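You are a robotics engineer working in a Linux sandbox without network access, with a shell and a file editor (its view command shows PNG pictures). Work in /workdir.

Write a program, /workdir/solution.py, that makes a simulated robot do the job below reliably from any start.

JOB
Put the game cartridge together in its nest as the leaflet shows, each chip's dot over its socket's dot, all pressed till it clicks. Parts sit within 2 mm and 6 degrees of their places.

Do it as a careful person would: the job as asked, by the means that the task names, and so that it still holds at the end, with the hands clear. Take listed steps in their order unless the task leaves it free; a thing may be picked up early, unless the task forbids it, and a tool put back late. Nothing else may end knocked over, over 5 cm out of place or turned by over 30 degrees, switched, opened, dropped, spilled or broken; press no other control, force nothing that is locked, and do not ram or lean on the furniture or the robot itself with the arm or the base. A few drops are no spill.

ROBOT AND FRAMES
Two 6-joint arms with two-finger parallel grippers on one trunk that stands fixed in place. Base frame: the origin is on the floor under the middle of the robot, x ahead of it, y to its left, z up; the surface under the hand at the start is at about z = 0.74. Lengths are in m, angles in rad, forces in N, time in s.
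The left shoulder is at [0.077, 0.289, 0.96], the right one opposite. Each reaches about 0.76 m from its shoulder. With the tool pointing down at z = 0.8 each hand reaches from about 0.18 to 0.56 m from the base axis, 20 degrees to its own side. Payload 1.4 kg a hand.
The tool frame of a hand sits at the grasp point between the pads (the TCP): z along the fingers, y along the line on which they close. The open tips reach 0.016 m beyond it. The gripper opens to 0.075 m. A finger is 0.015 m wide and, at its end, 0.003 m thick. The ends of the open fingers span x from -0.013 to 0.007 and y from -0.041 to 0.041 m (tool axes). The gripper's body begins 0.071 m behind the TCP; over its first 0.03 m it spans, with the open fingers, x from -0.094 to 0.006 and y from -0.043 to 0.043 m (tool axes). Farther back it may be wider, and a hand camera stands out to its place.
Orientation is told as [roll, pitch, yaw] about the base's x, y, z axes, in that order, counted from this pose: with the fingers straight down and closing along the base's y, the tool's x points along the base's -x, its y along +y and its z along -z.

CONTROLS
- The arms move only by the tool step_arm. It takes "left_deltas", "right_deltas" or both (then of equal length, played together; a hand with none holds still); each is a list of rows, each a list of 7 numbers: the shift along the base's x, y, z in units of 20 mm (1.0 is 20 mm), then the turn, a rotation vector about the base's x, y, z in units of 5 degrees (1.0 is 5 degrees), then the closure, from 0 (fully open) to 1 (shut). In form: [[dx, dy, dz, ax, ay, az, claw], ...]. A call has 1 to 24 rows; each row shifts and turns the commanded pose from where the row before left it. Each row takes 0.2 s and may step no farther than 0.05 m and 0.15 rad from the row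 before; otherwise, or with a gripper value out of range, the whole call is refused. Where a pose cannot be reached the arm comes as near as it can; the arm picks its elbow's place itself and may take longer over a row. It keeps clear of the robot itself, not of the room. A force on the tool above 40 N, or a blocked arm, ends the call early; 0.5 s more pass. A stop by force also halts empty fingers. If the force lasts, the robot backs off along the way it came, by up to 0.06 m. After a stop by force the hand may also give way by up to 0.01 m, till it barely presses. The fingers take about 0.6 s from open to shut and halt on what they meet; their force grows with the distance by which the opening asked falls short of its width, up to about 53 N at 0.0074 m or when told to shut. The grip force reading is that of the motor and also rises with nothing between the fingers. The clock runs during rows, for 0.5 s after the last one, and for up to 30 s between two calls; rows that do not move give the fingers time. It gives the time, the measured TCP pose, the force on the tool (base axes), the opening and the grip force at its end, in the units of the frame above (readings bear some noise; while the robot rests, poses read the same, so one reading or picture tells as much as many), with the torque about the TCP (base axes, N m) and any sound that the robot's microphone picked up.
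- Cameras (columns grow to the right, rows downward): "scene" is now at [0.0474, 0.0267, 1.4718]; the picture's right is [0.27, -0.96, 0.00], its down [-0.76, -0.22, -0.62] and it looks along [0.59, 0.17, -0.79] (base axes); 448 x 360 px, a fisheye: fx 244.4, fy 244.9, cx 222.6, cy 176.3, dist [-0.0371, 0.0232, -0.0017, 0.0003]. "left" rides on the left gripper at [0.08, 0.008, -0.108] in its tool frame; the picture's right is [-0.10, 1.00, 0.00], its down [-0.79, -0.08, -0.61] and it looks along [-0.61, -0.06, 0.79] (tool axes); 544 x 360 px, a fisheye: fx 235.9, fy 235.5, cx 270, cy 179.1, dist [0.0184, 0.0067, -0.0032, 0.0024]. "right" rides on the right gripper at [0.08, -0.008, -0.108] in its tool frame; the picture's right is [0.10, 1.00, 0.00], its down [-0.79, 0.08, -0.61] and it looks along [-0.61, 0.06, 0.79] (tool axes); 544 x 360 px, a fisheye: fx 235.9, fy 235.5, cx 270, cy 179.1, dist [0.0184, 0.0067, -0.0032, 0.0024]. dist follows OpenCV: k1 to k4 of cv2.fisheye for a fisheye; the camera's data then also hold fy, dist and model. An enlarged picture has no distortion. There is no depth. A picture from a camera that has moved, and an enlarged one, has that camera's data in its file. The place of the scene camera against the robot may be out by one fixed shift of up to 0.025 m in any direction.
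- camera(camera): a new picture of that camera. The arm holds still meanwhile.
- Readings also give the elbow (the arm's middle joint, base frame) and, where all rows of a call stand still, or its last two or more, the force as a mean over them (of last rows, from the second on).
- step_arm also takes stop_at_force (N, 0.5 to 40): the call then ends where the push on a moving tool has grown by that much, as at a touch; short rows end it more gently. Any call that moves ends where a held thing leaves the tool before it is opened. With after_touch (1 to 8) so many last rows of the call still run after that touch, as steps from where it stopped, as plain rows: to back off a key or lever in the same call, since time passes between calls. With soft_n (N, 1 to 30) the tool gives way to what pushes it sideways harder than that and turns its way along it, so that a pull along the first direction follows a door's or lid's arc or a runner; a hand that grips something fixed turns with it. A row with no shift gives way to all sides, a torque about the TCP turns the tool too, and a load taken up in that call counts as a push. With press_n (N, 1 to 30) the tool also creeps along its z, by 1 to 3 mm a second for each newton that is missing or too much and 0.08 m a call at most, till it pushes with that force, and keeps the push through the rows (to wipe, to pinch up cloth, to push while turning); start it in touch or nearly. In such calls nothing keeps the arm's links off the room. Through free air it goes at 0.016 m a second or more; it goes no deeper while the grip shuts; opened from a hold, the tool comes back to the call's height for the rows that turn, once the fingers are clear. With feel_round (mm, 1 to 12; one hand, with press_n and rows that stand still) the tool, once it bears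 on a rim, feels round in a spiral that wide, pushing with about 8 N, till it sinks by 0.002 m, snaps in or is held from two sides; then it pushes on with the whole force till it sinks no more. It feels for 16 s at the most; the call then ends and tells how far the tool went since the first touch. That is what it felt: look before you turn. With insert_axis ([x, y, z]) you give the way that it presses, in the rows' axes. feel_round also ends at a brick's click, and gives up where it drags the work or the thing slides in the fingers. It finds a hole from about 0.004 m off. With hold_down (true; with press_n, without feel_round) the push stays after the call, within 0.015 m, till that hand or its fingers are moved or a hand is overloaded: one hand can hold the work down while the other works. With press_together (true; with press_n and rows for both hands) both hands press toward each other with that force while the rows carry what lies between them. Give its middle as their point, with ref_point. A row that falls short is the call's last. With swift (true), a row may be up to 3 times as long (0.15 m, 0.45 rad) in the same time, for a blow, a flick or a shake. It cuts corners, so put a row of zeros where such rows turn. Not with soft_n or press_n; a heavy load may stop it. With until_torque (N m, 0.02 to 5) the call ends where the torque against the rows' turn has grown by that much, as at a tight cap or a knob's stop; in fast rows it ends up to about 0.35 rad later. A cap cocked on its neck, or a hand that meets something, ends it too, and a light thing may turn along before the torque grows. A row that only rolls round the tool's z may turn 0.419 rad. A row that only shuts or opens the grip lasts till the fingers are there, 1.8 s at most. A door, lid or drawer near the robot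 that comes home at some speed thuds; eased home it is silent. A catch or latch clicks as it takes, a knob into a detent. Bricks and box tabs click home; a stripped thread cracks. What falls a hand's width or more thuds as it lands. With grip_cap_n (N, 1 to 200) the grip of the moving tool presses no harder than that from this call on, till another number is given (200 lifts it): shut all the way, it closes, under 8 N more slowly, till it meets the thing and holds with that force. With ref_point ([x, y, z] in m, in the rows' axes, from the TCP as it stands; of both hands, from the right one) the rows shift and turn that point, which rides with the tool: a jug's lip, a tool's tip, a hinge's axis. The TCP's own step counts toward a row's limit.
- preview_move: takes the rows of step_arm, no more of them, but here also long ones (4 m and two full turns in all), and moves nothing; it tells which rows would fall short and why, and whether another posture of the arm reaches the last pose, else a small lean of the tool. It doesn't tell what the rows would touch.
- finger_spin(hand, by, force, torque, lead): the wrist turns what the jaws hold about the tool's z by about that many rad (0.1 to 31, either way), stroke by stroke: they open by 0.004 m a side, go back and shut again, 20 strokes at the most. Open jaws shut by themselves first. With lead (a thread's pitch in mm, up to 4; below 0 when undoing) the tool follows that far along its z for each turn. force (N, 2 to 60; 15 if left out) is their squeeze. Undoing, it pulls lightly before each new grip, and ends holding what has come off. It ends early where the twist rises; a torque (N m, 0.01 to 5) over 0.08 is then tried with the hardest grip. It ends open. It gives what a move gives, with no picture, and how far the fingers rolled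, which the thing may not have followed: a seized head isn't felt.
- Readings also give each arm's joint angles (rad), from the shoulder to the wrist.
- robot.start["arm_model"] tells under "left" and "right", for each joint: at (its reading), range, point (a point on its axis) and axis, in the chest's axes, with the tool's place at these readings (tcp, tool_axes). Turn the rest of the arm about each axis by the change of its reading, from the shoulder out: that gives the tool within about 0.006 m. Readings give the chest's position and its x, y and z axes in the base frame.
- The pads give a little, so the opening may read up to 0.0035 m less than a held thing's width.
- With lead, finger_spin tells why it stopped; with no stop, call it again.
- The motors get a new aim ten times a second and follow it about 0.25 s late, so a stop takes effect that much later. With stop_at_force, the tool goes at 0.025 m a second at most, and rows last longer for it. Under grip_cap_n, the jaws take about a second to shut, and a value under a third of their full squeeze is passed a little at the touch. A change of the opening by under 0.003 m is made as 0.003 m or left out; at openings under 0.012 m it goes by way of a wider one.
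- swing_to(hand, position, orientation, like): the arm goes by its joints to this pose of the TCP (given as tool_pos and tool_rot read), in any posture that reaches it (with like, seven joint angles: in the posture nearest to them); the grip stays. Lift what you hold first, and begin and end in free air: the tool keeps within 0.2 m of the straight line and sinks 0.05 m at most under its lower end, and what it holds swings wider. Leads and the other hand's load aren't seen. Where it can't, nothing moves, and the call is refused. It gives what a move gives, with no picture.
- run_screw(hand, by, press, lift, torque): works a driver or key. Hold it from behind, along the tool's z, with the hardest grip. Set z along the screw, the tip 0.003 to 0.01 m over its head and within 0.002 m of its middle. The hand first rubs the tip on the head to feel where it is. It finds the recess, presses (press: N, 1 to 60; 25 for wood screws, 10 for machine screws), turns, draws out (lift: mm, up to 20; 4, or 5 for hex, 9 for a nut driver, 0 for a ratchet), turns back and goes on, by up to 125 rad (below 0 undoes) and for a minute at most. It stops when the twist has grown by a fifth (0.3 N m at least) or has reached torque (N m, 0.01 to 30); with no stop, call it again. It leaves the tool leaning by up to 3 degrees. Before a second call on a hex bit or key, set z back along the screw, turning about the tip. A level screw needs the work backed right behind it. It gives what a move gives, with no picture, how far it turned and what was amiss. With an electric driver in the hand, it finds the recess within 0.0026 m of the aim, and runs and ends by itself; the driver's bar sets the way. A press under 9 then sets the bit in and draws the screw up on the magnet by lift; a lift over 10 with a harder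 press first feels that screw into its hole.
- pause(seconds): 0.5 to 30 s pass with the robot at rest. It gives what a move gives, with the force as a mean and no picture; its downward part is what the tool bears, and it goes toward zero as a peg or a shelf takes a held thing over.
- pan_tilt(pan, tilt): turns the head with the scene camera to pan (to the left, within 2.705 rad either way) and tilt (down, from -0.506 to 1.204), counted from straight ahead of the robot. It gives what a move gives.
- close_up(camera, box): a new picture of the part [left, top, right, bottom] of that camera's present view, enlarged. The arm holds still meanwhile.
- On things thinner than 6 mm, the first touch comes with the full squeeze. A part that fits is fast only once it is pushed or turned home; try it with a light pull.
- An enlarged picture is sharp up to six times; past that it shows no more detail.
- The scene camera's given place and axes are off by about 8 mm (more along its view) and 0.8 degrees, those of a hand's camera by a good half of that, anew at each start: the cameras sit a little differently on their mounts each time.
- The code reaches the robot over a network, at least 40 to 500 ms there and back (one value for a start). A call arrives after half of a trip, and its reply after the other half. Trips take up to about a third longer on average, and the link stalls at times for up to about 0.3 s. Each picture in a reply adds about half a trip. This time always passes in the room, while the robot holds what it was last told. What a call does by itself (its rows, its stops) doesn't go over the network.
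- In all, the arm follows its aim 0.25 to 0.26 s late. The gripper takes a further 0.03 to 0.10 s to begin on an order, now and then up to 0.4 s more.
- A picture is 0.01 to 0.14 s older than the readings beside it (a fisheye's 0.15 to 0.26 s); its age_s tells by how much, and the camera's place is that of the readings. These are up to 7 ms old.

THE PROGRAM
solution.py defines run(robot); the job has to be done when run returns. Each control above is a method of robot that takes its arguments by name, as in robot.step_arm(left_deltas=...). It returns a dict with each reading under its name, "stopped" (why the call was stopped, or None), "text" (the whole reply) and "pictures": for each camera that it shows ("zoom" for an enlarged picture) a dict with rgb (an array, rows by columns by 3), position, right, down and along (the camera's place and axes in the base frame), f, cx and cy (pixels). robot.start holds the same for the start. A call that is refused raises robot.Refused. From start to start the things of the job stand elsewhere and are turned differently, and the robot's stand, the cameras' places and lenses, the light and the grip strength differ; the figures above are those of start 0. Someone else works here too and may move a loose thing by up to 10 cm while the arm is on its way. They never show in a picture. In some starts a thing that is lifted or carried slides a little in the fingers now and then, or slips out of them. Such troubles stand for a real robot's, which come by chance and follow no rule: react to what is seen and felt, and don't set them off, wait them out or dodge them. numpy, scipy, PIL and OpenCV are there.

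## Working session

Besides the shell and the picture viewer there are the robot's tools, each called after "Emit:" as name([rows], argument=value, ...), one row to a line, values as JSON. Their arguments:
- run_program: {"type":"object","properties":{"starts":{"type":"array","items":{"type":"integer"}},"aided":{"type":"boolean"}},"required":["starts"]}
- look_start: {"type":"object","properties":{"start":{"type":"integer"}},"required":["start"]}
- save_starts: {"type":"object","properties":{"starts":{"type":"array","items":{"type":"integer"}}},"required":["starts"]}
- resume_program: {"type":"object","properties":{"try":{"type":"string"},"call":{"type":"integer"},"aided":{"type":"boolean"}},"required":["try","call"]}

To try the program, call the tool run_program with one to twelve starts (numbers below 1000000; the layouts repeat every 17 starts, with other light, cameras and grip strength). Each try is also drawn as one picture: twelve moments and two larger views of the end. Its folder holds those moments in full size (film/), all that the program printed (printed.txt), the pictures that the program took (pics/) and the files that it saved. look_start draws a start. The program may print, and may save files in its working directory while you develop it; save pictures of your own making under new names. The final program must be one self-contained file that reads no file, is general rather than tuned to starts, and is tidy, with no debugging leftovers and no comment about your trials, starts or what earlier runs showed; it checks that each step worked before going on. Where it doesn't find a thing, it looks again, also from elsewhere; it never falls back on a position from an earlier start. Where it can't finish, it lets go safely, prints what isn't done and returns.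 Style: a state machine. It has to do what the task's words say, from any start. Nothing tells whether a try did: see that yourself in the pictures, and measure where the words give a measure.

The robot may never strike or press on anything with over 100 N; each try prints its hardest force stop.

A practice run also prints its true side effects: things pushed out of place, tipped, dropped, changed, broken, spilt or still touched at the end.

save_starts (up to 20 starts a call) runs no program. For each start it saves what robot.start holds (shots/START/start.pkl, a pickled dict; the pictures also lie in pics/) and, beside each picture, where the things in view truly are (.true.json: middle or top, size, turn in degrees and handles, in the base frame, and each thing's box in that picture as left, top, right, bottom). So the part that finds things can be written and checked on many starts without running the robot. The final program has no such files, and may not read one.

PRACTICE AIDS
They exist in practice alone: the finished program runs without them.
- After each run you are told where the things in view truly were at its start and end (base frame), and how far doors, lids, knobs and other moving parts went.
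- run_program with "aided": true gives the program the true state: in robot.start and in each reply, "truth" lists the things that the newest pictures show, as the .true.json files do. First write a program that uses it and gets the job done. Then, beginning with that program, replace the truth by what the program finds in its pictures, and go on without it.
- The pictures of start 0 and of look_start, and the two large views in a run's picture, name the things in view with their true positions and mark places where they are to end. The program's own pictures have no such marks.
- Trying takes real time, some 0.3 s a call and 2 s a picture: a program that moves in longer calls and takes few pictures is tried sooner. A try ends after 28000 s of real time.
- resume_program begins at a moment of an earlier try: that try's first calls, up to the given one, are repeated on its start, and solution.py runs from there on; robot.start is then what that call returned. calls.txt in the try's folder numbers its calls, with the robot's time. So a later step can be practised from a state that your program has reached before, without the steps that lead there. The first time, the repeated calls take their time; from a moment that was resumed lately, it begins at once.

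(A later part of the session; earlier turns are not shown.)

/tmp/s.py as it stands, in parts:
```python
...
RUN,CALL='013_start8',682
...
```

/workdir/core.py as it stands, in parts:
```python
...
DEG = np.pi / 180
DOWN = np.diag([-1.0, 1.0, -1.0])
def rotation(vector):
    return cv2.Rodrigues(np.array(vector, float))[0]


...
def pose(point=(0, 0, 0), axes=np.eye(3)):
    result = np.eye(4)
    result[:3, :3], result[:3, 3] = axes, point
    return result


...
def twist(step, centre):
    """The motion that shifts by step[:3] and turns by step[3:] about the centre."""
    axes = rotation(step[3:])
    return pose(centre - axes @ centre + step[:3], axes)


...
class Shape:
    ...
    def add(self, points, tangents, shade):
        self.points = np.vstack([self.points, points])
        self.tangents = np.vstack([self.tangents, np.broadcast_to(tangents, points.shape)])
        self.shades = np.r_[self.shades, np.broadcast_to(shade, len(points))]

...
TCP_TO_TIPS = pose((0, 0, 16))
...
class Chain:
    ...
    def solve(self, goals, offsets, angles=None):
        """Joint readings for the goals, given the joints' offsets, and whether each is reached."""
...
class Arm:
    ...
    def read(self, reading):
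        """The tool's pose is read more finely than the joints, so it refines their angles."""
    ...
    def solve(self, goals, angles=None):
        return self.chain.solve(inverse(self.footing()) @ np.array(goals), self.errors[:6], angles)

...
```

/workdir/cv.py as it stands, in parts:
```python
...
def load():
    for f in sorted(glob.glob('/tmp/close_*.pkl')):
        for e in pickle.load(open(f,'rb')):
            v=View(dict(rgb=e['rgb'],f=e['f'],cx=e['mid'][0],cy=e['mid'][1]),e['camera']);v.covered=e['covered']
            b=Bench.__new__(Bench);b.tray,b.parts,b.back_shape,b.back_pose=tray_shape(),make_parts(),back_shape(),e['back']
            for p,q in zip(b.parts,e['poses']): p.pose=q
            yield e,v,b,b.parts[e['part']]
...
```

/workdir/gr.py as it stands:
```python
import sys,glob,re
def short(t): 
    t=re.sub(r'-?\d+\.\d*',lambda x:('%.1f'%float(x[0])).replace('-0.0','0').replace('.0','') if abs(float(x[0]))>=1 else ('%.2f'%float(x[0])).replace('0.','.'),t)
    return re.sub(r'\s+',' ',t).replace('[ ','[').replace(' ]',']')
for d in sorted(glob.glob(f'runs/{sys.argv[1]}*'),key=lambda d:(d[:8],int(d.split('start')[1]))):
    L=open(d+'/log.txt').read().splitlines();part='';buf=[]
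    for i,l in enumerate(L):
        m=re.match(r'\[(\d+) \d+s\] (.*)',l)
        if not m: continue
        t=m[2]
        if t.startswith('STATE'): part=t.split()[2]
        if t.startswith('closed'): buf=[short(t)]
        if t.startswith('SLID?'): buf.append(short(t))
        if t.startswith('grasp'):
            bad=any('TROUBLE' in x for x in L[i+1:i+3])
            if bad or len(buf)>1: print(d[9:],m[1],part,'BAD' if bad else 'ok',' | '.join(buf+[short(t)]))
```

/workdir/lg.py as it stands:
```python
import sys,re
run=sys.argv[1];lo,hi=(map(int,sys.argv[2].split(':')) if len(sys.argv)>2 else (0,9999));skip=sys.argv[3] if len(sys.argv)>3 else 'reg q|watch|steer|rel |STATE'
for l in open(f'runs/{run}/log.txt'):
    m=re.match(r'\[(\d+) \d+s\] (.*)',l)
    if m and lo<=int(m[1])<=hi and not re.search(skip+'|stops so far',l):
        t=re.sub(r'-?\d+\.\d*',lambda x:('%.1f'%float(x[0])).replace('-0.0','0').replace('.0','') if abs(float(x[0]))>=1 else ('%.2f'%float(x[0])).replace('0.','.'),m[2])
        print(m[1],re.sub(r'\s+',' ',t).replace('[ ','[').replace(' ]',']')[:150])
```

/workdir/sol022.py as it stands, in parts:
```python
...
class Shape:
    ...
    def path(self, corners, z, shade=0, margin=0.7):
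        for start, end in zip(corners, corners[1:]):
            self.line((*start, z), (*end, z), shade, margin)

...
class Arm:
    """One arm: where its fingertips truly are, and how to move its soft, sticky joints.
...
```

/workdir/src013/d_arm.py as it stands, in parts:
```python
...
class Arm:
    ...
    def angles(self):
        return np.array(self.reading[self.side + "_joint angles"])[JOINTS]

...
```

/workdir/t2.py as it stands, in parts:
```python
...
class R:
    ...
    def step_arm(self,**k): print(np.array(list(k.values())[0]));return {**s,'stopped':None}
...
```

View /workdir/v/a.png

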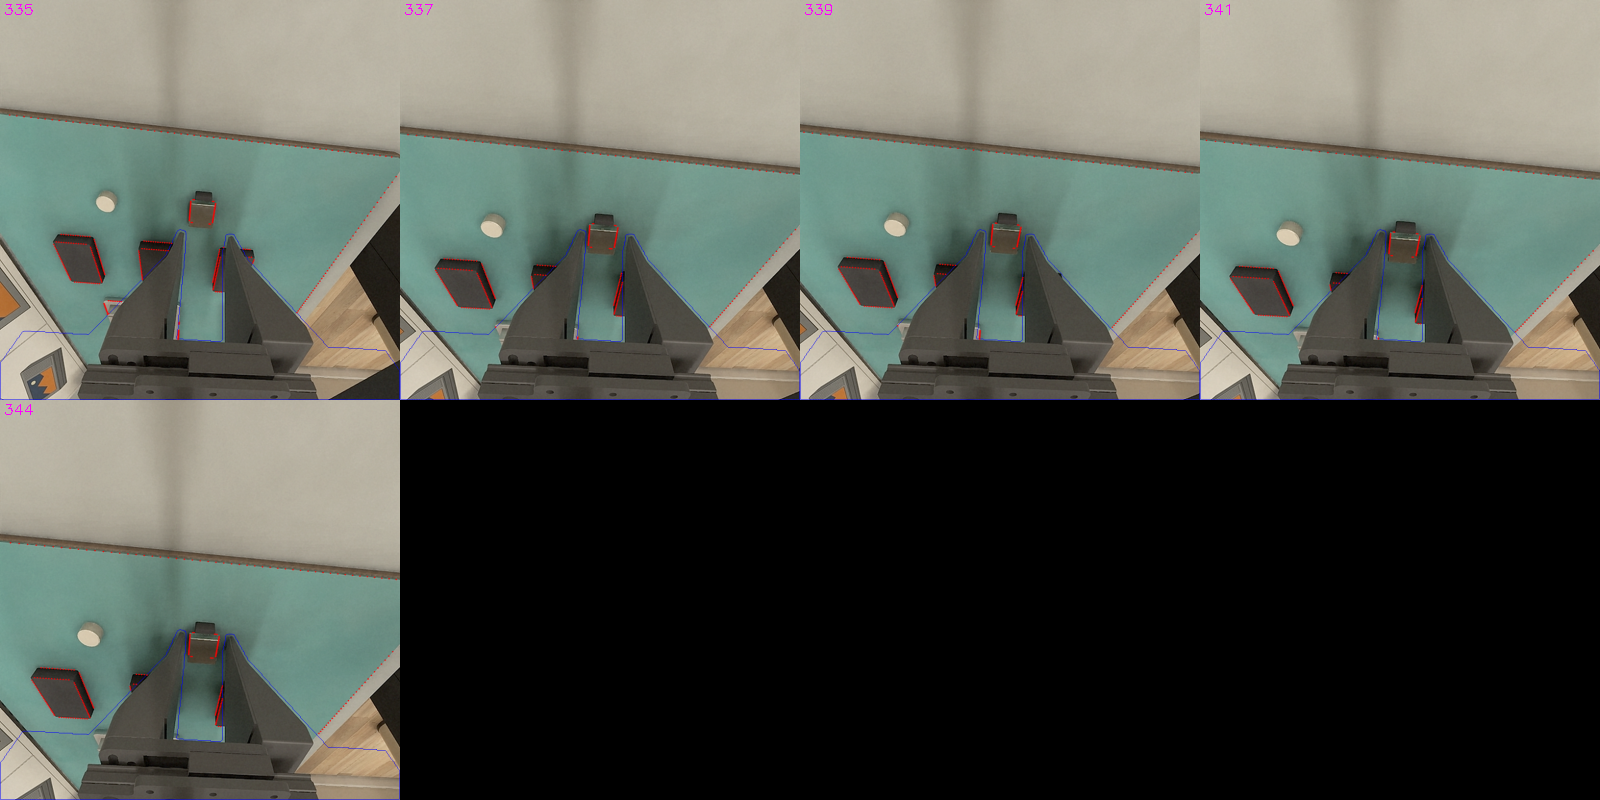

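```bash
cd /workdir; cat rr.py; cat > hunt.py <<'E'
"python3 hunt.py RUN lo hi sol"
import sys,pickle,glob,cv2,numpy as np,importlib.util,copy,io,contextlib
run=sys.argv[1];lo,hi=int(sys.argv[2]),int(sys.argv[3]);rec=pickle.load(open(f'runs/{run}/rec.pkl','rb'))
spec=importlib.util.spec_from_file_location('sol',sys.argv[4] if len(sys.argv)>4 else 'solution.py');S=importlib.util.module_from_spec(spec);spec.loader.exec_module(S)
FILES=sorted(glob.glob(f'runs/{run}/pics/*_zoom.png'),key=lambda f:int(f.split('/')[-1].split('_')[0]))
class End(BaseException):pass
class Rep:
    start=rec['start'];Refused=RuntimeError;k=0
    def __getattr__(s,m):
        def call(**kw):
            if s.k>=min(hi,len(rec['log'])): raise End
            mm,_,r=rec['log'][s.k];s.k+=1
            if mm!=m: print('diverged',s.k,m,mm,file=sys.stderr);raise End
            r=dict(r);r['pictures']={c:{**p,'rgb':cv2.imread(FILES.pop(0))[...,::-1].copy()} for c,p in r['pictures'].items()}
            return r
        return call
S.STATE['draw']=lambda b,v:None
f=S.Arm.follow;I=lambda a:' '.join('%4d'%round(1000*x) for x in a)
def g(self,postures,free=True):
    a0,aim0,lag=self.angles,self.aim,self.lag.copy()
    r=f(self,postures,free)
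    if S.STATE['n']>=lo: print(S.STATE['n'],self.side[0],len(postures),'want',I(postures[-1]-a0),'| got',I(self.angles-a0),'| trail',I(self.aim-self.angles),'| lag',I(lag[0][1:4]),I(lag[1][1:4]),file=sys.stderr)
    if S.STATE['n']==lo: print(np.round(self.angles,2),file=sys.stderr)
    return r
S.Arm.follow=g
try:
    with contextlib.redirect_stdout(io.StringIO()): S.run(Rep())
except End:pass
E
python3 hunt.py 022_start11 290 328 sol022.py
```

```text
import pickle,sys,numpy as np
np.set_printoptions(precision=3,suppress=True,linewidth=200)
R=pickle.load(open(f'runs/{sys.argv[1]}/rec.pkl','rb'))
for i in eval('np.r_['+sys.argv[2]+']'):
    m,k,r=R['log'][i-1]
    if m!='step_arm': continue
    s='left' if 'left_deltas' in k else 'right'
    d=np.array(k[s+'_deltas'])
    print(i,s,len(d),'sum',d[:,:3].sum(0)*20,d[:,3:6].sum(0)*5,'\n   pos',r[s+'_tool_pos'],r[s+'_tool_rot'],'q',r[s+'_joint angles'],'F',r[s+'_wrist_force'],'elbow',r[s+'_elbow'],'\n  ',r['text'].splitlines()[0][:330])
    if len(sys.argv)>3: print(d[:,:6]*[20,20,20,5,5,5])290 l 10 want  101  298 -480  126  148 -951 | got   98  304 -473  130  144 -952 | trail   10   13   -3   -9   14   -9 | lag  -28    4  -26   18   21   -6
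[0.91 1.16 0.67 1.12 1.59 0.94]
292 l 4 want   13   32   -7  -39    9    9 | got   12   36  -26  -37    8    9 | trail    9   15   16  -26   12   12 | lag  -28    2  -26   17   20   -7
294 l 1 want    0    0   12    0   -5    0 | got   -1   15   10    7   -5    0 | trail    2  -21   23  -23  -10    2 | lag  -28    6  -26   16   22   -7
296 l 1 want    0    0  -30   14    0    0 | got   -1  -19  -39   23    2   -1 | trail    2   15   12  -14   -1    3 | lag  -28    6  -26   16   22   -7
298 l 1 want    0    0    0    0  -11    0 | got   -1   -2   14   -5  -11    1 | trail    2   -4    1  -12   -9    0 | lag  -28    7  -27   16   23   -9
299 l 1 want    0    0   32  -30    7   -8 | got    1   22   41  -37    8   -4 | trail    0  -29   17  -22   11  -13 | lag  -28    7  -27   16   23   -9
301 l 1 want    0    0    0    0   11    0 | got   -1  -12   10  -12    9   -2 | trail    2    6    3   -5   14    2 | lag  -28    6  -25   16   21   -8
302 l 1 want    0    0  -62   53   -4    0 | got    1  -13  -68   51   -1    0 | trail    0    7   12   -6  -13    1 | lag  -28    6  -25   16   21   -8
304 l 1 want    0    0   58  -40   -8    0 | got    0   21   48  -32   -6    1 | trail    1  -26   29  -32  -12    0 | lag  -28    7  -25   16   22   -7
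306 l 1 want    0    0  -30   25    0    0 | got    0  -28  -31   23    1    0 | trail    1   22    8   -6    0    1 | lag  -28    7  -27   16   24   -8
308 l 1 want    0    0    0    0    0   13 | got    1    9   -8    5    1   17 | trail    0  -15   23  -22    0    9 | lag  -28    7  -27   16   24   -8
309 l 1 want    0    0   68  -47    0  -13 | got   -1   16   64  -47   -2  -17 | trail    1  -22   28  -26    3   -7 | lag  -28    7  -27   16   24   -8
312 l 4 want    0   18 -124   98    3    1 | got    0   -3 -102   78    7    1 | trail    1   33   -7    7    9    1 | lag  -28    7  -26   16   25   -7
314 l 3 want    2   30  -10  -19    1   -3 | got    4   33  -27  -28    1   -2 | trail    7   19   17  -14    0  -10 | lag  -27    3  -25   21   24   -3
316 l 1 want    0    0   24    0   -7  -11 | got   -2   13   40   -6   -8  -12 | trail    2  -18   12   -8  -10   -8 | lag  -27    7  -22   21   25   -2
318 l 1 want    0    0  -47   35    0   10 | got   -1  -25  -54   40   -1    7 | trail    1   23   10   -6    1   14 | lag  -27    6  -22   21   21   -2
320 l 1 want    0    0    0    0   10   15 | got   -1   -1   10   -2   13   17 | trail    1   -2    5  -10    9   10 | lag  -27    7  -22   21   22   -3
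321 l 1 want    0    0    2  -37   -9  -12 | got   -1   23   13  -40  -14  -11 | trail    1  -28   14  -21   -6   -9 | lag  -27    7  -22   21   22   -3
323 l 1 want    0    0    0    0    9    0 | got    1    0   -3    1   12    2 | trail   -1   -3   15  -13    9    0 | lag  -27    6  -22   21   19   -3
324 l 1 want    0    0  -14   31   -9    0 | got    0  -12   -8   29  -10    0 | trail    1    8    2   -2   -9    1 | lag  -27    6  -22   21   19   -3
326 l 1 want    0    0    0    0    0  -12 | got    0   -5   60   13   -1   -9 | trail    0    2  -48  -25    2  -12 | lag  -27    5  -22   21   19   -3
327 l 1 want    0    0  -39  -28    0    6 | got   -1   14    1  -23   -3   17 | trail    1  -16  -36  -27    4    1 | lag  -27    5  -22   21   19   -3
```

```bash
cd /workdir; cat cum.py; python3 cum.py 022_start11 286:312 | cut -c1-220
```

```text
import pickle,sys,numpy as np
from core import *
np.set_printoptions(precision=3,suppress=True,linewidth=200)
R=pickle.load(open(f'runs/{sys.argv[1]}/rec.pkl','rb'));want=set(eval('np.r_['+sys.argv[2]+']'))
class Rb: start=R['start']
arms={s:Arm(Rb,s) for s in('left','right')}
print(arms['left'].chain.low,arms['left'].chain.high)
def tool(r,s):
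    roll,pitch,yaw=np.diag(r[s+'_tool_rot']);return pose(1000*np.array(r[s+'_tool_pos']),rotation(yaw)@rotation(pitch)@rotation(roll)@DOWN)
cmd={s:tool(R['start'],s) for s in arms}
for i,(m,k,r) in enumerate(R['log'],1):
    if m!='step_arm': continue
    s='left' if 'left_deltas' in k else 'right';a=arms[s]
    for d in np.array(k[s+'_deltas']): cmd[s]=twist(np.r_[d[:3]*20,d[3:6]*5*DEG],cmd[s][:3,3])@cmd[s]
    if r['stopped']: cmd[s]=tool(r,s)
    a.read(r)
    if i in want:
        lo,hi=a.chain.low.copy(),a.chain.high.copy();a.chain.low[2]=0
        q,ok=a.chain.solve((cmd[s]@TCP_TO_TIPS)[None],0,a.angles[None].copy());a.chain.low=lo
        print(i,s,'cmd-read',gap(cmd[s],tool(r,s))*[1,1,1,57.3,57.3,57.3],'q',a.angles,'lag',(q[0]-a.angles)*1000,ok)
[-2.553 -1.506  0.36  -1.506  0.065 -2.029] [1.12  2.029 3.024 1.506 3.077 2.029]
286 left cmd-read [ 1.185 -1.211 10.516 -0.66  -0.503 -0.   ] q [0.939 1.034 0.875 0.968 1.657 0.937] lag [ -0.376 -17.095  -7.117   9.701   0.159  -0.444] [ True]
287 left cmd-read [ 3.078 -1.075 16.63  -1.615 -0.583  0.779] q [0.813 0.861 1.144 0.993 1.444 1.89 ] lag [ -5.936 -32.792   0.578   3.53  -10.709   9.538] [ True]
290 left cmd-read [-1.148 -2.179 -1.766  0.58  -0.674 -0.997] q [0.911 1.164 0.671 1.123 1.589 0.938] lag [  9.034  16.669 -27.718  11.627  13.72  -11.053] [ True]
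292 left cmd-read [-2.242 -1.923 -7.35   0.524 -0.256  0.228] q [0.923 1.201 0.645 1.085 1.597 0.947] lag [ 8.457 14.446 -1.003 -8.49  11.428 10.299] [ True]
294 left cmd-read [ 0.055 -4.094 10.002 -1.339 -0.29  -0.2  ] q [0.922 1.216 0.655 1.092 1.591 0.947] lag [  1.329 -21.482   5.845  -6.049 -10.297  -0.236] [ True]
296 left cmd-read [-1.741  0.714 -6.172  0.505  0.491 -0.038] q [0.921 1.197 0.616 1.115 1.593 0.946] lag [ 1.305 14.361 -4.913  2.774 -1.329  0.942] [ True]
298 left cmd-read [ 0.424 -4.006  7.008 -1.067 -0.148 -0.266] q [0.92  1.195 0.63  1.11  1.582 0.947] lag [  0.917  -3.662 -17.591   4.848  -9.803  -1.666] [ True]
299 left cmd-read [ 5.361 -2.919 15.038 -1.09  -1.811 -0.689] q [0.92  1.217 0.67  1.073 1.59  0.943] lag [ -0.532 -29.665   0.255  -5.248  10.88  -14.987] [ True]
301 left cmd-read [ 1.156  1.263  0.111  0.637 -0.47   0.106] q [0.919 1.205 0.681 1.061 1.598 0.942] lag [  1.076   4.822 -11.88   10.95   13.572   0.339] [ True]
302 left cmd-read [-2.583  0.866 -2.002  0.136  0.999 -0.149] q [0.92  1.192 0.613 1.112 1.597 0.942] lag [ -1.116   8.592  -8.752  12.599 -12.942  -0.94 ] [ True]
304 left cmd-read [ 1.181 -4.512 10.897 -1.714 -0.487 -0.253] q [0.921 1.213 0.661 1.08  1.592 0.943] lag [ -0.296 -28.125  16.444 -17.308 -12.051  -2.338] [ True]
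306 left cmd-read [-2.201  2.846 -9.018  1.055  0.779 -0.058] q [0.921 1.185 0.63  1.103 1.592 0.943] lag [ 0.139 20.527 -7.087  9.426  0.134 -0.916] [ True]
308 left cmd-read [ 1.47  -1.6    6.469 -0.729 -0.406  0.379] q [0.921 1.194 0.623 1.108 1.593 0.96 ] lag [ -0.874 -15.275   6.367  -5.379  -0.738   6.048] [ True]
309 left cmd-read [ 1.786 -1.728  8.808 -0.789 -0.938 -0.53 ] q [0.921 1.21  0.686 1.061 1.591 0.943] lag [  0.669 -25.746  17.053 -12.371   2.954  -9.336] [ True]
```

```bash
cd /workdir; python3 - <<'E'
import pickle,numpy as np
np.set_printoptions(precision=1,suppress=True,linewidth=200)
R=pickle.load(open('runs/022_start11/rec.pkl','rb'))
for i in range(290,312):
    m,k,r=R['log'][i-1]
    print(i,m[:5],r.get('time_s'),r.get('left_tool_pos'),r.get('left_joint angles'),r.get('left_wrist_force'), np.array(k['left_deltas'])[:,:3].sum(0)*20 if 'left_deltas' in k else '', len(k.get('left_deltas',[])))
print(R['log'][293][2]['text'])
print(R['log'][294][2]['text'])
E
```

```text
290 step_ 392.2 [0.3607, -0.1409, 0.8166] [0.911, 1.161, 0.0, 0.677, 1.121, 1.59, 0.937] [-2.0, 3.9, -0.6] [-11.9 -25.5 -56. ] 12
291 close None None None None  0
292 step_ 395.1 [0.3626, -0.1522, 0.8056] [0.923, 1.201, 0.0, 0.646, 1.086, 1.597, 0.948] [-3.3, 5.3, 0.9] [  0.8 -11.  -16.6] 6
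293 close None None None None  0
294 step_ 397.0 [0.3584, -0.1469, 0.7948] [0.923, 1.215, 0.0, 0.66, 1.091, 1.592, 0.948] [3.8, -5.2, -1.2] [-1.9  3.1  6.6] 2
295 close None None None None  0
296 step_ 399.0 [0.3636, -0.152, 0.815] [0.922, 1.197, 0.0, 0.614, 1.117, 1.593, 0.946] [-0.2, 0.4, 0.4] [ 3.4 -0.3  4. ] 2
297 close None None None None  0
298 step_ 400.9 [0.3614, -0.1514, 0.8126] [0.92, 1.192, 0.0, 0.635, 1.107, 1.581, 0.946] [-2.1, 3.4, -1.0] [-0.  -4.1 10.8] 2
299 step_ 402.1 [0.3593, -0.1468, 0.7906] [0.92, 1.215, 0.0, 0.675, 1.072, 1.59, 0.942] [4.6, -7.3, 0.1] [  2.8   5.7 -14. ] 2
300 close None None None None  0
301 step_ 404.0 [0.3623, -0.1473, 0.794] [0.92, 1.206, 0.0, 0.679, 1.065, 1.6, 0.942] [-3.2, 4.5, -0.5] [ -1.2   3.7 -11.5] 2
302 step_ 405.3 [0.3656, -0.153, 0.8182] [0.92, 1.19, 0.0, 0.616, 1.112, 1.597, 0.942] [1.6, -3.6, 0.4] [-0.4 -6.1 22.1] 2
303 close None None None None  0
304 step_ 407.1 [0.3602, -0.1478, 0.795] [0.92, 1.21, 0.0, 0.668, 1.079, 1.592, 0.942] [3.4, -4.5, -0.7] [ -1.6  -0.2 -10.3] 2
305 close None None None None  0
306 step_ 409.0 [0.3642, -0.1528, 0.8175] [0.92, 1.185, 0.0, 0.63, 1.105, 1.592, 0.942] [-5.6, 5.1, 0.5] [0.6 2.4 2.6] 2
307 close None None None None  0
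308 step_ 410.9 [0.3637, -0.1533, 0.815] [0.922, 1.192, 0.0, 0.627, 1.107, 1.593, 0.96] [0.4, -0.9, 0.2] [ 3.2 -4.9 13. ] 2
309 step_ 412.1 [0.3593, -0.1468, 0.79] [0.922, 1.21, 0.0, 0.688, 1.061, 1.592, 0.942] [5.5, -5.6, 2.3] [ -4.1   6.4 -22.7] 2
310 close None None None None  0
311 close None None None None  0
time_s: 397.0
left_tool_pos: [0.3584, -0.1469, 0.7948]
left_tool_rot: [-0.133, -0.12, 0.035]
left_wrist_force: [3.8, -5.2, -1.2]
left_moment: [0.02, 0.01, -0.01]
left_gripper_width: 0.0305
left_finger_force: 0.0
left_joint angles: [0.923, 1.215, 0.0, 0.66, 1.091, 1.592, 0.948]
left_elbow: [0.2211, 0.087, 1.0519]
right_tool_pos: [0.2692, -0.3996, 0.9466]
right_tool_rot: [0.009, -0.007, -0.014]
right_wrist_force: [1.9, -0.6, 0.1]
right_moment: [-0.04, -0.04, 0.06]
right_gripper_width: 0.0744
right_finger_force: 0.0
right_joint angles: [-0.384, 0.009, 0.0, 1.948, 1.182, 1.56, -0.37]
right_elbow: [0.0811, -0.308, 1.224]
left joints allow a turn about the tool's z of: [0.349, -1.047]
chest position: [-0.0001, 0.0003, 0.9601]
chest axes: [[1.0, 0.0, 0.0], [0.0, 1.0, 0.0], [0.0, 0.0, 1.0]]
head pan, tilt: [0.002, 1.082]
1.36 times; it has an f, cx and cy of its own
```

```bash
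cd /workdir; python3 lg.py 022_start11 290:330 'steer|STATE' | head -24; python3 - <<'E'
import pickle,numpy as np
np.set_printoptions(precision=2,suppress=True,linewidth=200)
R=pickle.load(open('runs/022_start11/rec.pkl','rb'))
for i in (294,296,299,306):
    m,k,r=R['log'][i-1];print(i,np.array(k['left_deltas'])*[20,20,20,5,5,5,1])
for i in range(291,312):
    m,k,r=R['log'][i-1]
    if m=='close_up': print(i,np.array(r['pictures']['zoom']['position'])*1000, [a for a in r if a not in('pictures','text')])
    else: print(i,np.array(r['left_tool_pos'])*1000)
E
```

```text
291  reg q .79 1538 [2.2 4.9 2 -.18 .15 .30] sd [3.1 2.8 3.5]
293  reg q .75 1332 [.11 .98 .02 .07 -.12 .17] sd [.90 .80 1]
295  reg q .79 1224 [-.59 -.44 -.95 -.01 -.09 -.23] sd [.90 .80 .90]
297  reg q .75 1442 [-.69 .34 -.37 .08 .04 .17] sd [.90 .80 1]
300  reg q .76 1129 [-.10 -1.6 -.62 -.25 -.11 -.15] sd [.90 .80 1]
303  reg q .76 1459 [-.59 2.2 .54 .37 .11 .12] sd [.90 .80 1]
305  reg q .79 1205 [.94 -2.1 .28 -.46 -.21 -.24] sd [.90 .80 1]
307  reg q .78 1456 [-.62 1.6 .97 .28 .09 .15] sd [.90 .80 1]
310  reg q .78 1138 [-.08 -1 -.61 -.20 .03 -.14] sd [.90 .80 1]
311  reg q .77 1132 [.07 -.09 -.05 -.03 .00 -.04] sd [.90 .80 .90]
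313  reg q .72 1518 [-3.1 4 -1.2 .67 .80 .23] sd [.90 .80 1]
315  reg q .71 1295 [2 .91 2 -.21 -.14 .21] sd [.90 .80 1]
317  reg q .75 1120 [.64 -1.7 -.63 -.22 -.43 -.23] sd [.90 .80 .90]
319  reg q .80 1406 [-8.4 9.3 -11 1.8 1.3 -.12] sd [.90 .80 1]
322  reg q .78 1134 [5.9 -8.1 9 -1.9 -1.6 .05] sd [.90 .80 .90]
325  reg q .77 1362 [.31 .65 .60 .08 -.08 .04] sd [.90 .80 1]
328  reg q .74 1255 [6.5 -9.9 11.4 -2.1 -1.3 -.24] sd [.90 .80 .90]
328 TROUBLE it is not where it was
294 [[-1.9   3.13  6.55 -0.55  1.33 -0.43  0.6 ]
 [ 0.    0.    0.    0.    0.    0.    0.6 ]]
296 [[ 3.4  -0.29  4.03  0.3  -0.54  0.19  0.6 ]
 [ 0.    0.    0.    0.    0.    0.    0.6 ]]
299 [[  2.84   5.69 -13.97   1.44  -1.17  -0.55   0.6 ]
 [  0.     0.     0.     0.     0.     0.     0.6 ]]
306 [[0.62 2.36 2.58 1.16 0.01 0.2  0.6 ]
 [0.   0.   0.   0.   0.   0.   0.6 ]]
291 [ 267.6 -121.9  911.9] ['stopped', '1.36 times; it has an f, cx and cy of its own']
292 [ 362.6 -152.2  805.6]
293 [ 267.3 -132.   899.1] ['stopped', '1.36 times; it has an f, cx and cy of its own']
294 [ 358.4 -146.9  794.8]
295 [ 265.3 -129.1  890.5] ['stopped', '1.36 times; it has an f, cx and cy of its own']
296 [ 363.6 -152.   815. ]
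297 [ 267.8 -130.7  905.1] ['stopped', '1.36 times; it has an f, cx and cy of its own']
298 [ 361.4 -151.4  812.6]
299 [ 359.3 -146.8  790.6]
300 [ 266.6 -127.8  886.3] ['stopped', '1.36 times; it has an f, cx and cy of its own']
301 [ 362.3 -147.3  794. ]
302 [ 365.6 -153.   818.2]
303 [ 269.3 -131.5  910.4] ['stopped', '1.36 times; it has an f, cx and cy of its own']
304 [ 360.2 -147.8  795. ]
305 [ 267.3 -129.2  889.7] ['stopped', '1.36 times; it has an f, cx and cy of its own']
306 [ 364.2 -152.8  817.5]
307 [ 268.6 -130.7  910.2] ['stopped', '1.36 times; it has an f, cx and cy of its own']
308 [ 363.7 -153.3  815. ]
309 [ 359.3 -146.8  790. ]
310 [ 265.9 -127.6  884.9] ['stopped', '1.36 times; it has an f, cx and cy of its own']
311 [ 265.9 -127.6  884.8] ['stopped', '1.36 times; it has an f, cx and cy of its own']
```

```bash
cd /workdir; cat > an15.py <<'E'
import pickle,sys,glob,numpy as np
from core import *
np.set_printoptions(precision=2,suppress=True,linewidth=200)
def tool(r,s):
    roll,pitch,yaw=np.diag(r[s+'_tool_rot']);return pose(1000*np.array(r[s+'_tool_pos']),rotation(yaw)@rotation(pitch)@rotation(roll)@DOWN)
rows=[];names=[]
for d in sorted(sum((glob.glob(f'runs/{p}*/rec.pkl') for p in sys.argv[1:]),[])):
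    R=pickle.load(open(d,'rb'))
    class Rb: start=R['start']
    arms={s:Arm(Rb,s) for s in('left','right')};cmd={s:tool(R['start'],s) for s in arms};names.append(d.split('/')[1]);bad=set()
    for i,(m,k,r) in enumerate(R['log'],1):
        if m!='step_arm': continue
        s='left' if 'left_deltas' in k else 'right';a=arms[s];D=np.array(k[s+'_deltas']);a0=a.angles;w0=a.opening
        for x in D: cmd[s]=twist(np.r_[x[:3]*20,x[3:6]*5*DEG],cmd[s][:3,3])@cmd[s]
        if r['stopped'] or 'out of reach' in r['text']: cmd[s]=tool(r,s);bad.add(s)
        a.read(r)
        if len(D)==2 and s not in bad and abs(a.opening-w0)<2:
            lo=a.chain.low.copy();a.chain.low[2]=0
            q,ok=a.chain.solve((cmd[s]@TCP_TO_TIPS)[None],0,a.angles[None].copy());a.chain.low=lo
            rows.append(np.r_[len(names)-1,i,s=='left',a.angles,1000*(a.angles-a0),1000*(q[0]-a.angles)])
X=np.array(rows);pickle.dump((names,X),open('/tmp/nudges.pkl','wb'))
mv,tr=X[:,10],X[:,16]
odd=(np.abs(mv)>8)&(mv*tr<0)&(np.abs(tr)>6)
print(len(X),odd.sum())
for lo,hi in zip([.3,.5,.6,.7,.8,.9,1,1.2,1.5],[.5,.6,.7,.8,.9,1,1.2,1.5,3]):
    out=[]
    for a,b in (0,.4),(.4,.7),(.7,.85),(.85,1.2):
        c=(X[:,5]>lo)&(X[:,5]<=hi)&(X[:,3]*np.where(X[:,2],1,1)>a)&(X[:,3]<=b) if a else (X[:,5]>lo)&(X[:,5]<=hi)&(X[:,3]<=b)
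        out.append(f'{odd[c].sum():3d}/{c.sum():4d}')
    print('elbow',lo,hi,*out)
for k,n in enumerate(names):
    c=(X[:,0]==k)&odd
    if c.sum(): print(n,[(int(x[1]),'RL'[int(x[2])],round(x[3],2),round(x[5],2)) for x in X[c]][:7],c.sum())
E
python3 an15.py 019 020 021 022 | sed 's/np.float64//g'
```

```text
1204 17
elbow 0.3 0.5   0/   0   0/   0   0/   0   0/   0
elbow 0.5 0.6   0/   0   0/   0   0/   0   4/   6
elbow 0.6 0.7   0/   0   0/  13   0/  15   9/  21
elbow 0.7 0.8   0/   0   0/  55   0/  33   1/   4
elbow 0.8 0.9   0/  17   0/ 105   1/  82   0/  26
elbow 0.9 1   0/  38   0/  63   0/  44   0/  29
elbow 1 1.2   2/  83   0/  18   0/  19   0/  30
elbow 1.2 1.5   0/ 125   0/  74   0/  11   0/  54
elbow 1.5 3   0/  94   0/ 101   0/  41   0/   3
019_start11 [(282, 'L', (0.92), (0.71))] 1
022_start11 [(294, 'L', (0.92), (0.66)), (296, 'L', (0.92), (0.62)), (299, 'L', (0.92), (0.67)), (302, 'L', (0.92), (0.61)), (304, 'L', (0.92), (0.66)), (306, 'L', (0.92), (0.63)), (308, 'L', (0.92), (0.62))] 14
022_start15 [(407, 'L', (-0.02), (1.07)), (412, 'L', (-0.01), (1.1))] 2
```

```bash
cd /workdir; python3 - <<'E'
import pickle,numpy as np
from core import *
np.set_printoptions(precision=2,suppress=True,linewidth=200)
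names,X=pickle.load(open('/tmp/nudges.pkl','rb'))
mv,tr=X[:,10],X[:,16];odd=(np.abs(mv)>8)&(mv*tr<0)&(np.abs(tr)>6)
seen={}
for k,n in enumerate(names):
    R=pickle.load(open(f'runs/{n}/rec.pkl','rb'))
    for x,o in zip(X[X[:,0]==k],odd[X[:,0]==k]):
        s='left' if x[2] else 'right';r=R['log'][int(x[1])-1][2];p=r[s+'_tool_pos']
        sg=1 if x[2] else -1
        if -sg*p[1]>0.07 or abs(x[3])>0.83:
            key=(n[:3]+n[9:],s[0],round(p[0]/.04),round(p[1]/.04))
            e=seen.setdefault(key,[0,0,p,x[3:9],r[s+'_elbow']]);e[0]+=1;e[1]+=o
for k,e in sorted(seen.items(),key=lambda t:t[1][3][1]):
    if e[0]>2: print(k[:2],e[1],'/',e[0],np.array(e[2]),e[3],np.array(e[4]))
E
python3 rr.py 019_start11 280:292 | cut -c1-200 | grep -v time_s
```

```text
('0197', 'l') 0 / 5 [ 0.26 -0.08  0.79] [0.97 0.82 1.43 0.86 1.54 1.06] [0.18 0.12 1.14]
('02211', 'l') 0 / 9 [ 0.37 -0.02  0.79] [ 0.85  0.86  1.36  0.78  1.54 -0.71] [0.2  0.13 1.13]
('02215', 'l') 0 / 4 [ 0.32 -0.07  0.79] [0.87 0.96 1.18 1.   1.54 0.88] [0.21 0.12 1.11]
('0197', 'r') 0 / 11 [0.37 0.04 0.79] [ 0.89  0.99  1.12  0.99  1.54 -0.73] [ 0.21 -0.11  1.1 ]
('02210', 'l') 0 / 5 [ 0.35 -0.07  0.78] [ 0.91  1.    1.11  0.92  1.44 -0.6 ] [0.21 0.11 1.1 ]
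('0226', 'l') 0 / 3 [ 0.33 -0.06  0.78] [0.87 1.01 1.13 1.03 1.58 0.86] [0.22 0.11 1.1 ]
('01913', 'r') 0 / 22 [0.39 0.03 0.78] [ 0.86  1.02  1.12  0.95  1.59 -0.74] [ 0.22 -0.12  1.1 ]
('02211', 'l') 0 / 31 [ 0.36 -0.13  0.8 ] [0.94 1.03 0.99 0.89 1.68 0.96] [0.21 0.1  1.09]
('01911', 'l') 1 / 11 [ 0.36 -0.15  0.81] [0.94 1.07 0.9  0.92 1.66 0.96] [0.21 0.1  1.09]
('01911', 'l') 0 / 3 [ 0.35 -0.14  0.8 ] [0.94 1.07 0.93 0.92 1.65 0.96] [0.21 0.1  1.09]
('02211', 'l') 13 / 31 [ 0.36 -0.14  0.8 ] [0.94 1.08 0.9  0.92 1.66 0.97] [0.21 0.1  1.09]
('02215', 'r') 0 / 4 [0.4  0.04 0.79] [ 0.85  1.1   0.91  1.1   1.57 -0.71] [ 0.23 -0.11  1.08]
('0199', 'r') 0 / 6 [0.47 0.07 0.79] [0.77 1.11 0.9  0.8  1.85 0.72] [ 0.24 -0.12  1.08]
('02216', 'l') 0 / 25 [ 0.37 -0.12  0.79] [0.93 1.11 0.87 1.   1.75 0.93] [0.21 0.09 1.08]
('0226', 'r') 0 / 5 [0.42 0.08 0.79] [ 0.83  1.13  0.83  0.99  1.47 -0.66] [ 0.23 -0.11  1.07]
('02214', 'l') 0 / 19 [ 0.42 -0.07  0.79] [0.79 1.13 0.83 1.02 1.7  0.79] [0.24 0.12 1.07]
('02215', 'r') 0 / 8 [0.42 0.07 0.79] [ 0.8   1.15  0.8   1.03  1.42 -0.74] [ 0.24 -0.11  1.07]
('0197', 'r') 0 / 8 [0.37 0.08 0.79] [0.8  1.15 0.79 1.17 1.52 0.84] [ 0.24 -0.11  1.07]
('02210', 'l') 0 / 5 [ 0.43 -0.08  0.78] [0.68 1.16 0.87 1.11 1.45 1.87] [0.26 0.14 1.06]
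('01913', 'r') 0 / 7 [0.45 0.13 0.79] [ 0.79  1.17  0.83  0.71  1.23 -0.74] [ 0.25 -0.11  1.06]
('02214', 'r') 0 / 6 [0.52 0.08 0.8 ] [0.71 1.19 0.73 0.75 1.82 0.7 ] [ 0.26 -0.13  1.06]
('02212', 'l') 0 / 7 [ 0.37 -0.04  0.79] [ 0.94  1.24  0.66  1.35  1.69 -0.71] [0.22 0.08 1.05]
280 left 5 sum [ -4.411  -5.607 -24.647] [-0.004  0.196  0.772] 
   pos [0.3599, -0.1486, 0.8028] [-0.148, -0.133, 0.068] q [0.923, 1.178, 0.0, 0.698, 1.068, 1.6, 0.977] F [0.2, 0.5, 1.4] elbow [0.219, 0.0901, 1.061] 
282 left 2 sum [ 3.161 -3.792 18.77 ] [-2.253  0.06  -1.341] 
   pos [0.3592, -0.1487, 0.8054] [-0.157, -0.127, 0.063] q [0.922, 1.168, 0.0, 0.712, 1.061, 1.588, 0.972] F [-3.9, 5.8, 0.1] elbow [0.219, 0.0912, 1.0639] 
284 left 2 sum [2.078 2.196 1.886] [ 0.218 -0.679 -0.562] 
   pos [0.3602, -0.1479, 0.8037] [-0.152, -0.129, 0.049] q [0.92, 1.175, 0.0, 0.703, 1.065, 1.59, 0.956] F [-0.4, 1.3, 0.0] elbow [0.2199, 0.09, 1.062] 
285 left 2 sum [ -1.908   2.735 -16.781] [1.307 1.304 1.77 ] 
   pos [0.3604, -0.148, 0.8005] [-0.15, -0.125, 0.054] q [0.918, 1.187, 0.0, 0.693, 1.068, 1.588, 0.962] F [-5.5, 6.8, -0.4] elbow [0.2211, 0.09, 1.059] 
287 left 6 sum [ -1.363  -1.638 -11.25 ] [ 0.425 -0.704  0.417] 
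   pos [0.3583, -0.1481, 0.791] [-0.141, -0.122, 0.065] q [0.923, 1.199, 0.0, 0.703, 1.052, 1.595, 0.977] F [-3.7, 5.7, 0.3] elbow [0.2208, 0.0879, 1.0559] 
289 left 2 sum [0. 0. 0.] [0. 0. 0.] 
   pos [0.3599, -0.1496, 0.7903] [-0.147, -0.129, 0.072] q [0.923, 1.201, 0.0, 0.707, 1.042, 1.599, 0.983] F [-4.8, 5.9, 0.8] elbow [0.2201, 0.088, 1.0559] 
291 left 2 sum [0. 0. 0.] [0. 0. 0.] 
   pos [0.3601, -0.1499, 0.7903] [-0.147, -0.129, 0.072] q [0.923, 1.203, 0.0, 0.703, 1.044, 1.597, 0.983] F [-3.0, 4.3, -0.3] elbow [0.221, 0.0881, 1.0549] 
```

```bash
cd /workdir; python3 - <<'E'
import pickle,numpy as np
R=pickle.load(open('runs/022_start11/rec.pkl','rb'))
D=[np.round(k['left_deltas'],4).tolist() for m,k,r in R['log'][292:309] if m=='step_arm']
open('solution.py','w').write(f'''
import numpy as np
D={D}
def series(robot,tag):
    z=[];c=0;cz=[]
    for d in D:
        r=robot.step_arm(left_deltas=d);c+=d[0][2]*20;z.append(round(r['left_tool_pos'][2]*1000));cz.append(round(c))
    back=-np.array([d[0] for d in D]).sum(0);back[6]=0.6
    r=robot.step_arm(left_deltas=[back.tolist()]*1+[[0]*6+[0.6]])
    print(tag,z,'cmd',cz,r['left_tool_pos'])
    z=[]
    for k in range(4): z.append(round(robot.pause(seconds=0.5)['left_tool_pos'][2]*1000,1))
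    print('   rest',z)
def run(robot):
    robot.step_arm(left_deltas=[[0,0,0.5,0,0,0,0.6]]*2)
    series(robot,'as is')
    robot.step_arm(right_deltas=[[-0.7,-1.5,0.5,0,0,0,0]]*4)
    series(robot,'right away')
    robot.step_arm(left_deltas=[[0.5,0.75,0,0,0,0,0.6]]*2)
    series(robot,'left nearer by 30, out by 20')
''')
E
ls runs | tail -9; sed -n 290,294p runs/022_start11/calls.txt | cut -c1-100
```

```text
021_start11
022_start10
022_start11
022_start12
022_start14
022_start15
022_start16
022_start4
022_start6
290 392.2 s step_arm
291 392.6 s close_up
292 395.1 s step_arm
293 395.5 s close_up
294 397.0 s step_arm
```

Emit:
resume_program(try="022_start11", call=292)

```text
start 11: the program ran to its end; ended at 457 s after 48 calls; force stops 0; side effects: none; picture: runs/023_start11/film.png
truly, at the start (base frame, m): cartridge board middle [0.495, 0.15, 0.763], turned 90.0 degrees; game chip middle [0.51, -0.115, 0.762], turned -90.0 degrees; save chip middle [0.44, -0.115, 0.762], turned 90.0 degrees; lock chip middle [0.37, -0.115, 0.762], turned 0.0 degrees; coin cell middle [0.475, -0.18, 0.759], turned -90.0 degrees; tin shield middle [0.405, -0.18, 0.759], turned -90.0 degrees; cartridge front shell middle [0.387, 0.0, 0.754], turned -90.0 degrees; teal job tray middle [0.425, 0.01, 0.767], turned -90.0 degrees; cartridge back shell middle [0.46, 0.01, 0.76], turned -90.0 degrees; leaflet middle [0.68, 0.01, 0.873], turned -90.0 degrees
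truly, at the end (base frame, m): cartridge board middle [0.459, 0.01, 0.763], turned -90.0 degrees; game chip middle [0.473, 0.018, 0.766], turned -90.0 degrees; save chip middle [0.446, 0.023, 0.766], turned -90.0 degrees; lock chip middle [0.37, -0.115, 0.762], turned 0.0 degrees; coin cell middle [0.475, -0.18, 0.759], turned -90.0 degrees; tin shield middle [0.405, -0.18, 0.759], turned -90.0 degrees; cartridge front shell middle [0.387, 0.0, 0.754], turned -90.0 degrees; teal job tray middle [0.425, 0.01, 0.767], turned -90.0 degrees; cartridge back shell middle [0.46, 0.01, 0.76], turned -90.0 degrees; leaflet middle [0.68, 0.01, 0.873], turned -90.0 degrees; white parts box right front ear middle [0.263, -0.749, 0.741], turned to -0.0 degrees (shut 90.0, open 0.0); white parts box inner wall middle [0.372, -0.7, 0.741], turned to 0.0 degrees (shut 90.0, open 0.0); white parts box wall top middle [0.372, -0.725, 0.741], turned to -0.0 degrees (shut 90.0, open 0.0); white parts box front wall middle [0.372, -0.751, 0.741], turned to -0.0 degrees (shut 90.0, open 0.0); white parts box right side middle [0.263, -0.85, 0.741], turned to 0.0 degrees (shut 90.0, open 0.0); white parts box left front ear middle [0.481, -0.749, 0.741], turned to -0.0 degrees (shut 90.0, open 0.0)
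truly, parts that move: white parts box inner wall turns from 90 (shut) to 0 (open) degrees: 0 at the start, 0 to 0 on the way, 0 at the end; white parts box wall top turns from 90 (shut) to 0 (open) degrees: -0 at the start, -0 to -0 on the way, -0 at the end; white parts box right front ear turns from 90 (shut) to 0 (open) degrees: -0 at the start, -0 to -0 on the way, -0 at the end; white parts box front wall turns from 90 (shut) to 0 (open) degrees: -0 at the start, -0 to -0 on the way, -0 at the end; white parts box right side turns from 90 (shut) to 0 (open) degrees: 0 at the start, 0 to 0 on the way, 0 at the end; white parts box left front ear turns from 90 (shut) to 0 (open) degrees: -0 at the start, -0 to -0 on the way, -0 at the end
as is [820, 831, 839, 809, 807, 842, 808, 826, 830, 796] cmd [7, 11, 21, 7, -4, 18, 8, 10, 23, 1] [0.3618, -0.1542, 0.8213]
   rest [821.5, 821.5, 821.5, 821.6]
right away [821, 833, 836, 812, 801, 831, 808, 846, 828, 797] cmd [7, 11, 21, 7, -4, 18, 8, 10, 23, 1] [0.3628, -0.1558, 0.8284]
   rest [826.5, 826.5, 826.5, 826.5]
left nearer by 30, out by 20 [807, 822, 822, 808, 799, 830, 810, 822, 824, 806] cmd [7, 11, 21, 7, -4, 18, 8, 10, 23, 1] [0.3784, -0.1222, 0.8114]
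   rest [811.5, 811.6, 811.7, 811.8]
```

```bash
cd /workdir; cat > sl.py <<'E'
import sys,glob,re
from gr import short
E
sed -i 's/^for d in sorted(glob.glob(f.runs\/{sys.argv\[1\]}\*.),key=lambda d:(d\[:8\],int(d.split(.start.)\[1\]))):/for d in sorted(glob.glob(f"runs\/{sys.argv[1]}*") if __name__=="__main__" else [],key=lambda d:(d[:8],int(d.split("start")[1]))):/' gr.py
cat >> sl.py <<'E'
import os
for d in sorted(sum((glob.glob(f'runs/{p}*') for p in sys.argv[1:]),[])):
    if not os.path.exists(d+'/log.txt'): continue
    L=open(d+'/log.txt').read().splitlines();part='';last=''
    for i,l in enumerate(L):
        m=re.match(r'\[(\d+) \d+s\] (.*)',l)
        if not m: continue
        t=m[2]
        if t.startswith('STATE'): part=' '.join(t.split()[1:3])
        if t.startswith('watch') and (last.startswith('SLID?') or 'SLID ' in ''.join(L[i+1:i+2])): print(d[5:],m[1],part,short(last) if last.startswith('SLID?') else '',short(t))
        last=t
E
python3 sl.py 017 018 019 022 | cut -c1-170 | head -70
```

```text
019_start13 512 insert tin SLID? .60 [1, 1, .03, .97] 1 watch 1 [-.09 .00 -.76 .04 -2.6 -.02]
019_start13 515 insert tin SLID? .50 [.97, .97, .97, .97] 1 watch .97 [-.07 -.00 -.74 .02 -2.8 .20]
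019_start13 517 insert tin SLID? .50 [.88, .93, .88, .93] .97 watch .93 [.06 .02 1.6 -.08 5.5 .59]
019_start3 273 carry coin SLID? .52 [.74, .74, .74, .74] .94 watch .74 [.52 -.03 -.13 .03 -7.6 .15]
019_start7 196 carry lock SLID? .62 [.48, .48, .29, .48] .83 watch .62 [.02 -.01 .01 .00 .06 -.01]
019_start7 260 carry coin SLID? .62 [.74, .74, .74, .74] .83 watch .62 [-.11 .04 -.08 -.02 .24 -.00]
019_start7 310 carry tin SLID? .75 [.83, .49, .83, .49] .98 watch .75 [-.07 -.03 -.04 .01 -.17 -.04]
019_start9 299 carry save  watch .90 [.85 -.05 .61 -.01 .04 -.03]
019_start9 462 insert coin SLID? .64 [.62, .62, .60, .60] .80 watch .64 [.00 -.02 -.01 .00 .01 -.00]
019_start9 576 carry front SLID? .44 [.90, .90, .90, .43] .97 watch .90 [-.81 -.01 3.2 -.00 -2.4 -.09]
022_start10 179 carry lock SLID? .69 [.20, .67, .31, .67] .90 watch .69 [.04 -.01 .01 .05 .15 -.09]
022_start10 236 insert coin SLID? .67 [.75, .73, .75, .75] .91 watch .67 [.02 .03 .02 .01 -.04 .00]
022_start10 238 insert coin SLID? .52 [.77, .77, .77, .77] .86 watch .77 [.09 .05 -.61 .08 -2.6 .19]
022_start10 244 insert coin SLID? .62 [.71, .67, .67, .67] .91 watch .62 [.05 -.01 .03 .02 .15 .00]
022_start11 570 carry tin SLID? .55 [1, 1, .98, .98] .98 watch 1 [-.03 -.01 1.4 -.03 1.2 .25]
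022_start12 243 insert coin SLID? .54 [1, 1, 1, 1] .78 watch 1 [.20 -.05 .08 -.05 -2.9 -.12]
022_start12 245 insert coin SLID? .59 [1, 1, 1, 1] 1 watch 1 [.22 -.05 .05 -.05 -2.9 -.12]
022_start12 248 insert coin SLID? .61 [1, 1, 1, 1] 1 watch 1 [.22 -.06 .07 -.07 -2.8 -.17]
022_start12 250 insert coin SLID? .59 [1, 1, 1, 1] 1 watch 1 [.06 -.06 .31 -.08 -3 -.18]
022_start12 253 insert coin SLID? .54 [.98, .98, .98, .98] 1 watch .98 [.05 -.07 .34 -.03 -3.1 -.06]
022_start12 255 insert coin SLID? .61 [.98, .98, .98, .98] .98 watch .98 [-.03 -.07 .46 -.05 -3.1 -.11]
022_start12 257 insert coin SLID? .59 [.87, .87, .87, .87] .98 watch .87 [.24 -.05 -.37 -.07 -4.3 -.20]
022_start14 443 insert tin SLID? .72 [1, 1, 1, 1] .93 watch 1 [-.03 -.00 .41 .17 -2.3 .75]
022_start15 258 insert lock SLID? .69 [.73, .71, .70, .70] .86 watch .69 [.01 -.01 .00 .07 .04 -.11]
022_start15 314 insert coin SLID? .54 [.93, .93, .93, .93] .93 watch .93 [.31 .00 .08 .09 -2.7 .14]
022_start15 316 insert coin SLID? .50 [.93, .93, .93, .93] .93 watch .93 [.31 .00 .08 .09 -2.7 .16]
022_start15 362 insert tin SLID? .69 [.72, .72, .72, .72] .95 watch .69 [-.02 -.02 -.01 .02 -.14 -.06]
022_start4 355 insert coin SLID? .43 [.93, .93, .93, .93] .87 watch .93 [.28 -.02 -.23 -.04 -3 -.08]
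022_start4 357 insert coin SLID? .43 [.96, .96, .96, .96] .93 watch .96 [.29 -.02 -.25 -.02 -3 -.04]
022_start4 360 insert coin SLID? .48 [.98, .98, .98, .98] .96 watch .98 [.29 -.02 -.23 -.02 -3 -.04]
022_start4 362 insert coin SLID? .50 [.98, .98, .98, .98] .98 watch .98 [.33 -.03 -.27 -.03 -2.9 .00]
022_start4 365 insert coin SLID? .50 [.98, .98, .98, .98] .98 watch .98 [.37 -.02 -.35 -.04 -2.8 .01]
022_start4 367 insert coin SLID? .52 [.98, .98, .98, .98] .98 watch .98 [.36 -.03 -.34 -.03 -2.8 .01]
022_start4 370 insert coin SLID? .57 [.98, .98, .98, .98] .98 watch .98 [.36 -.03 -.33 -.04 -2.8 .00]
022_start4 371 insert coin SLID? .57 [.98, .98, .98, .98] .98 watch .98 [.36 -.03 -.34 -.04 -2.8 .00]
022_start4 375 insert coin SLID? .46 [.93, .93, .93, .93] .93 watch .93 [.23 -.02 -.16 -.02 -3 -.05]
022_start4 377 insert coin SLID? .41 [.87, .91, .89, .67] .93 watch .91 [.28 -.03 -.22 .01 -2.9 -.02]
022_start4 380 insert coin SLID? .46 [.93, .93, .93, .93] .91 watch .93 [.31 -.03 -.27 -.00 -2.9 -.00]
022_start4 383 insert coin SLID? .52 [.96, .78, .78, .96] .93 watch .96 [.28 -.03 -.25 .00 -3 -.00]
022_start4 385 insert coin SLID? .46 [.93, .93, .93, .93] .96 watch .93 [.28 -.03 -.21 .00 -2.9 -.00]
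022_start4 387 insert coin SLID? .52 [.98, .98, .98, .98] .93 watch .98 [.29 -.01 -.24 -.04 -2.9 -.02]
022_start4 480 carry front SLID? .36 [.93, .93, .93, .40] .90 watch .93 [-.16 -.11 3.8 .29 -3.4 -.25]
022_start6 209 carry lock SLID? .70 [.27, .22, .68, .22] .89 watch .70 [.10 .01 .06 .02 .18 -.04]
022_start6 211 insert lock SLID? .61 [.47, .47, .71, .66] .84 watch .61 [.04 .01 .03 -.01 .06 .01]
022_start6 213 insert lock SLID? .64 [.18, .18, .68, .18] .80 watch .64 [.06 -.00 .03 -.03 .12 .03]
```

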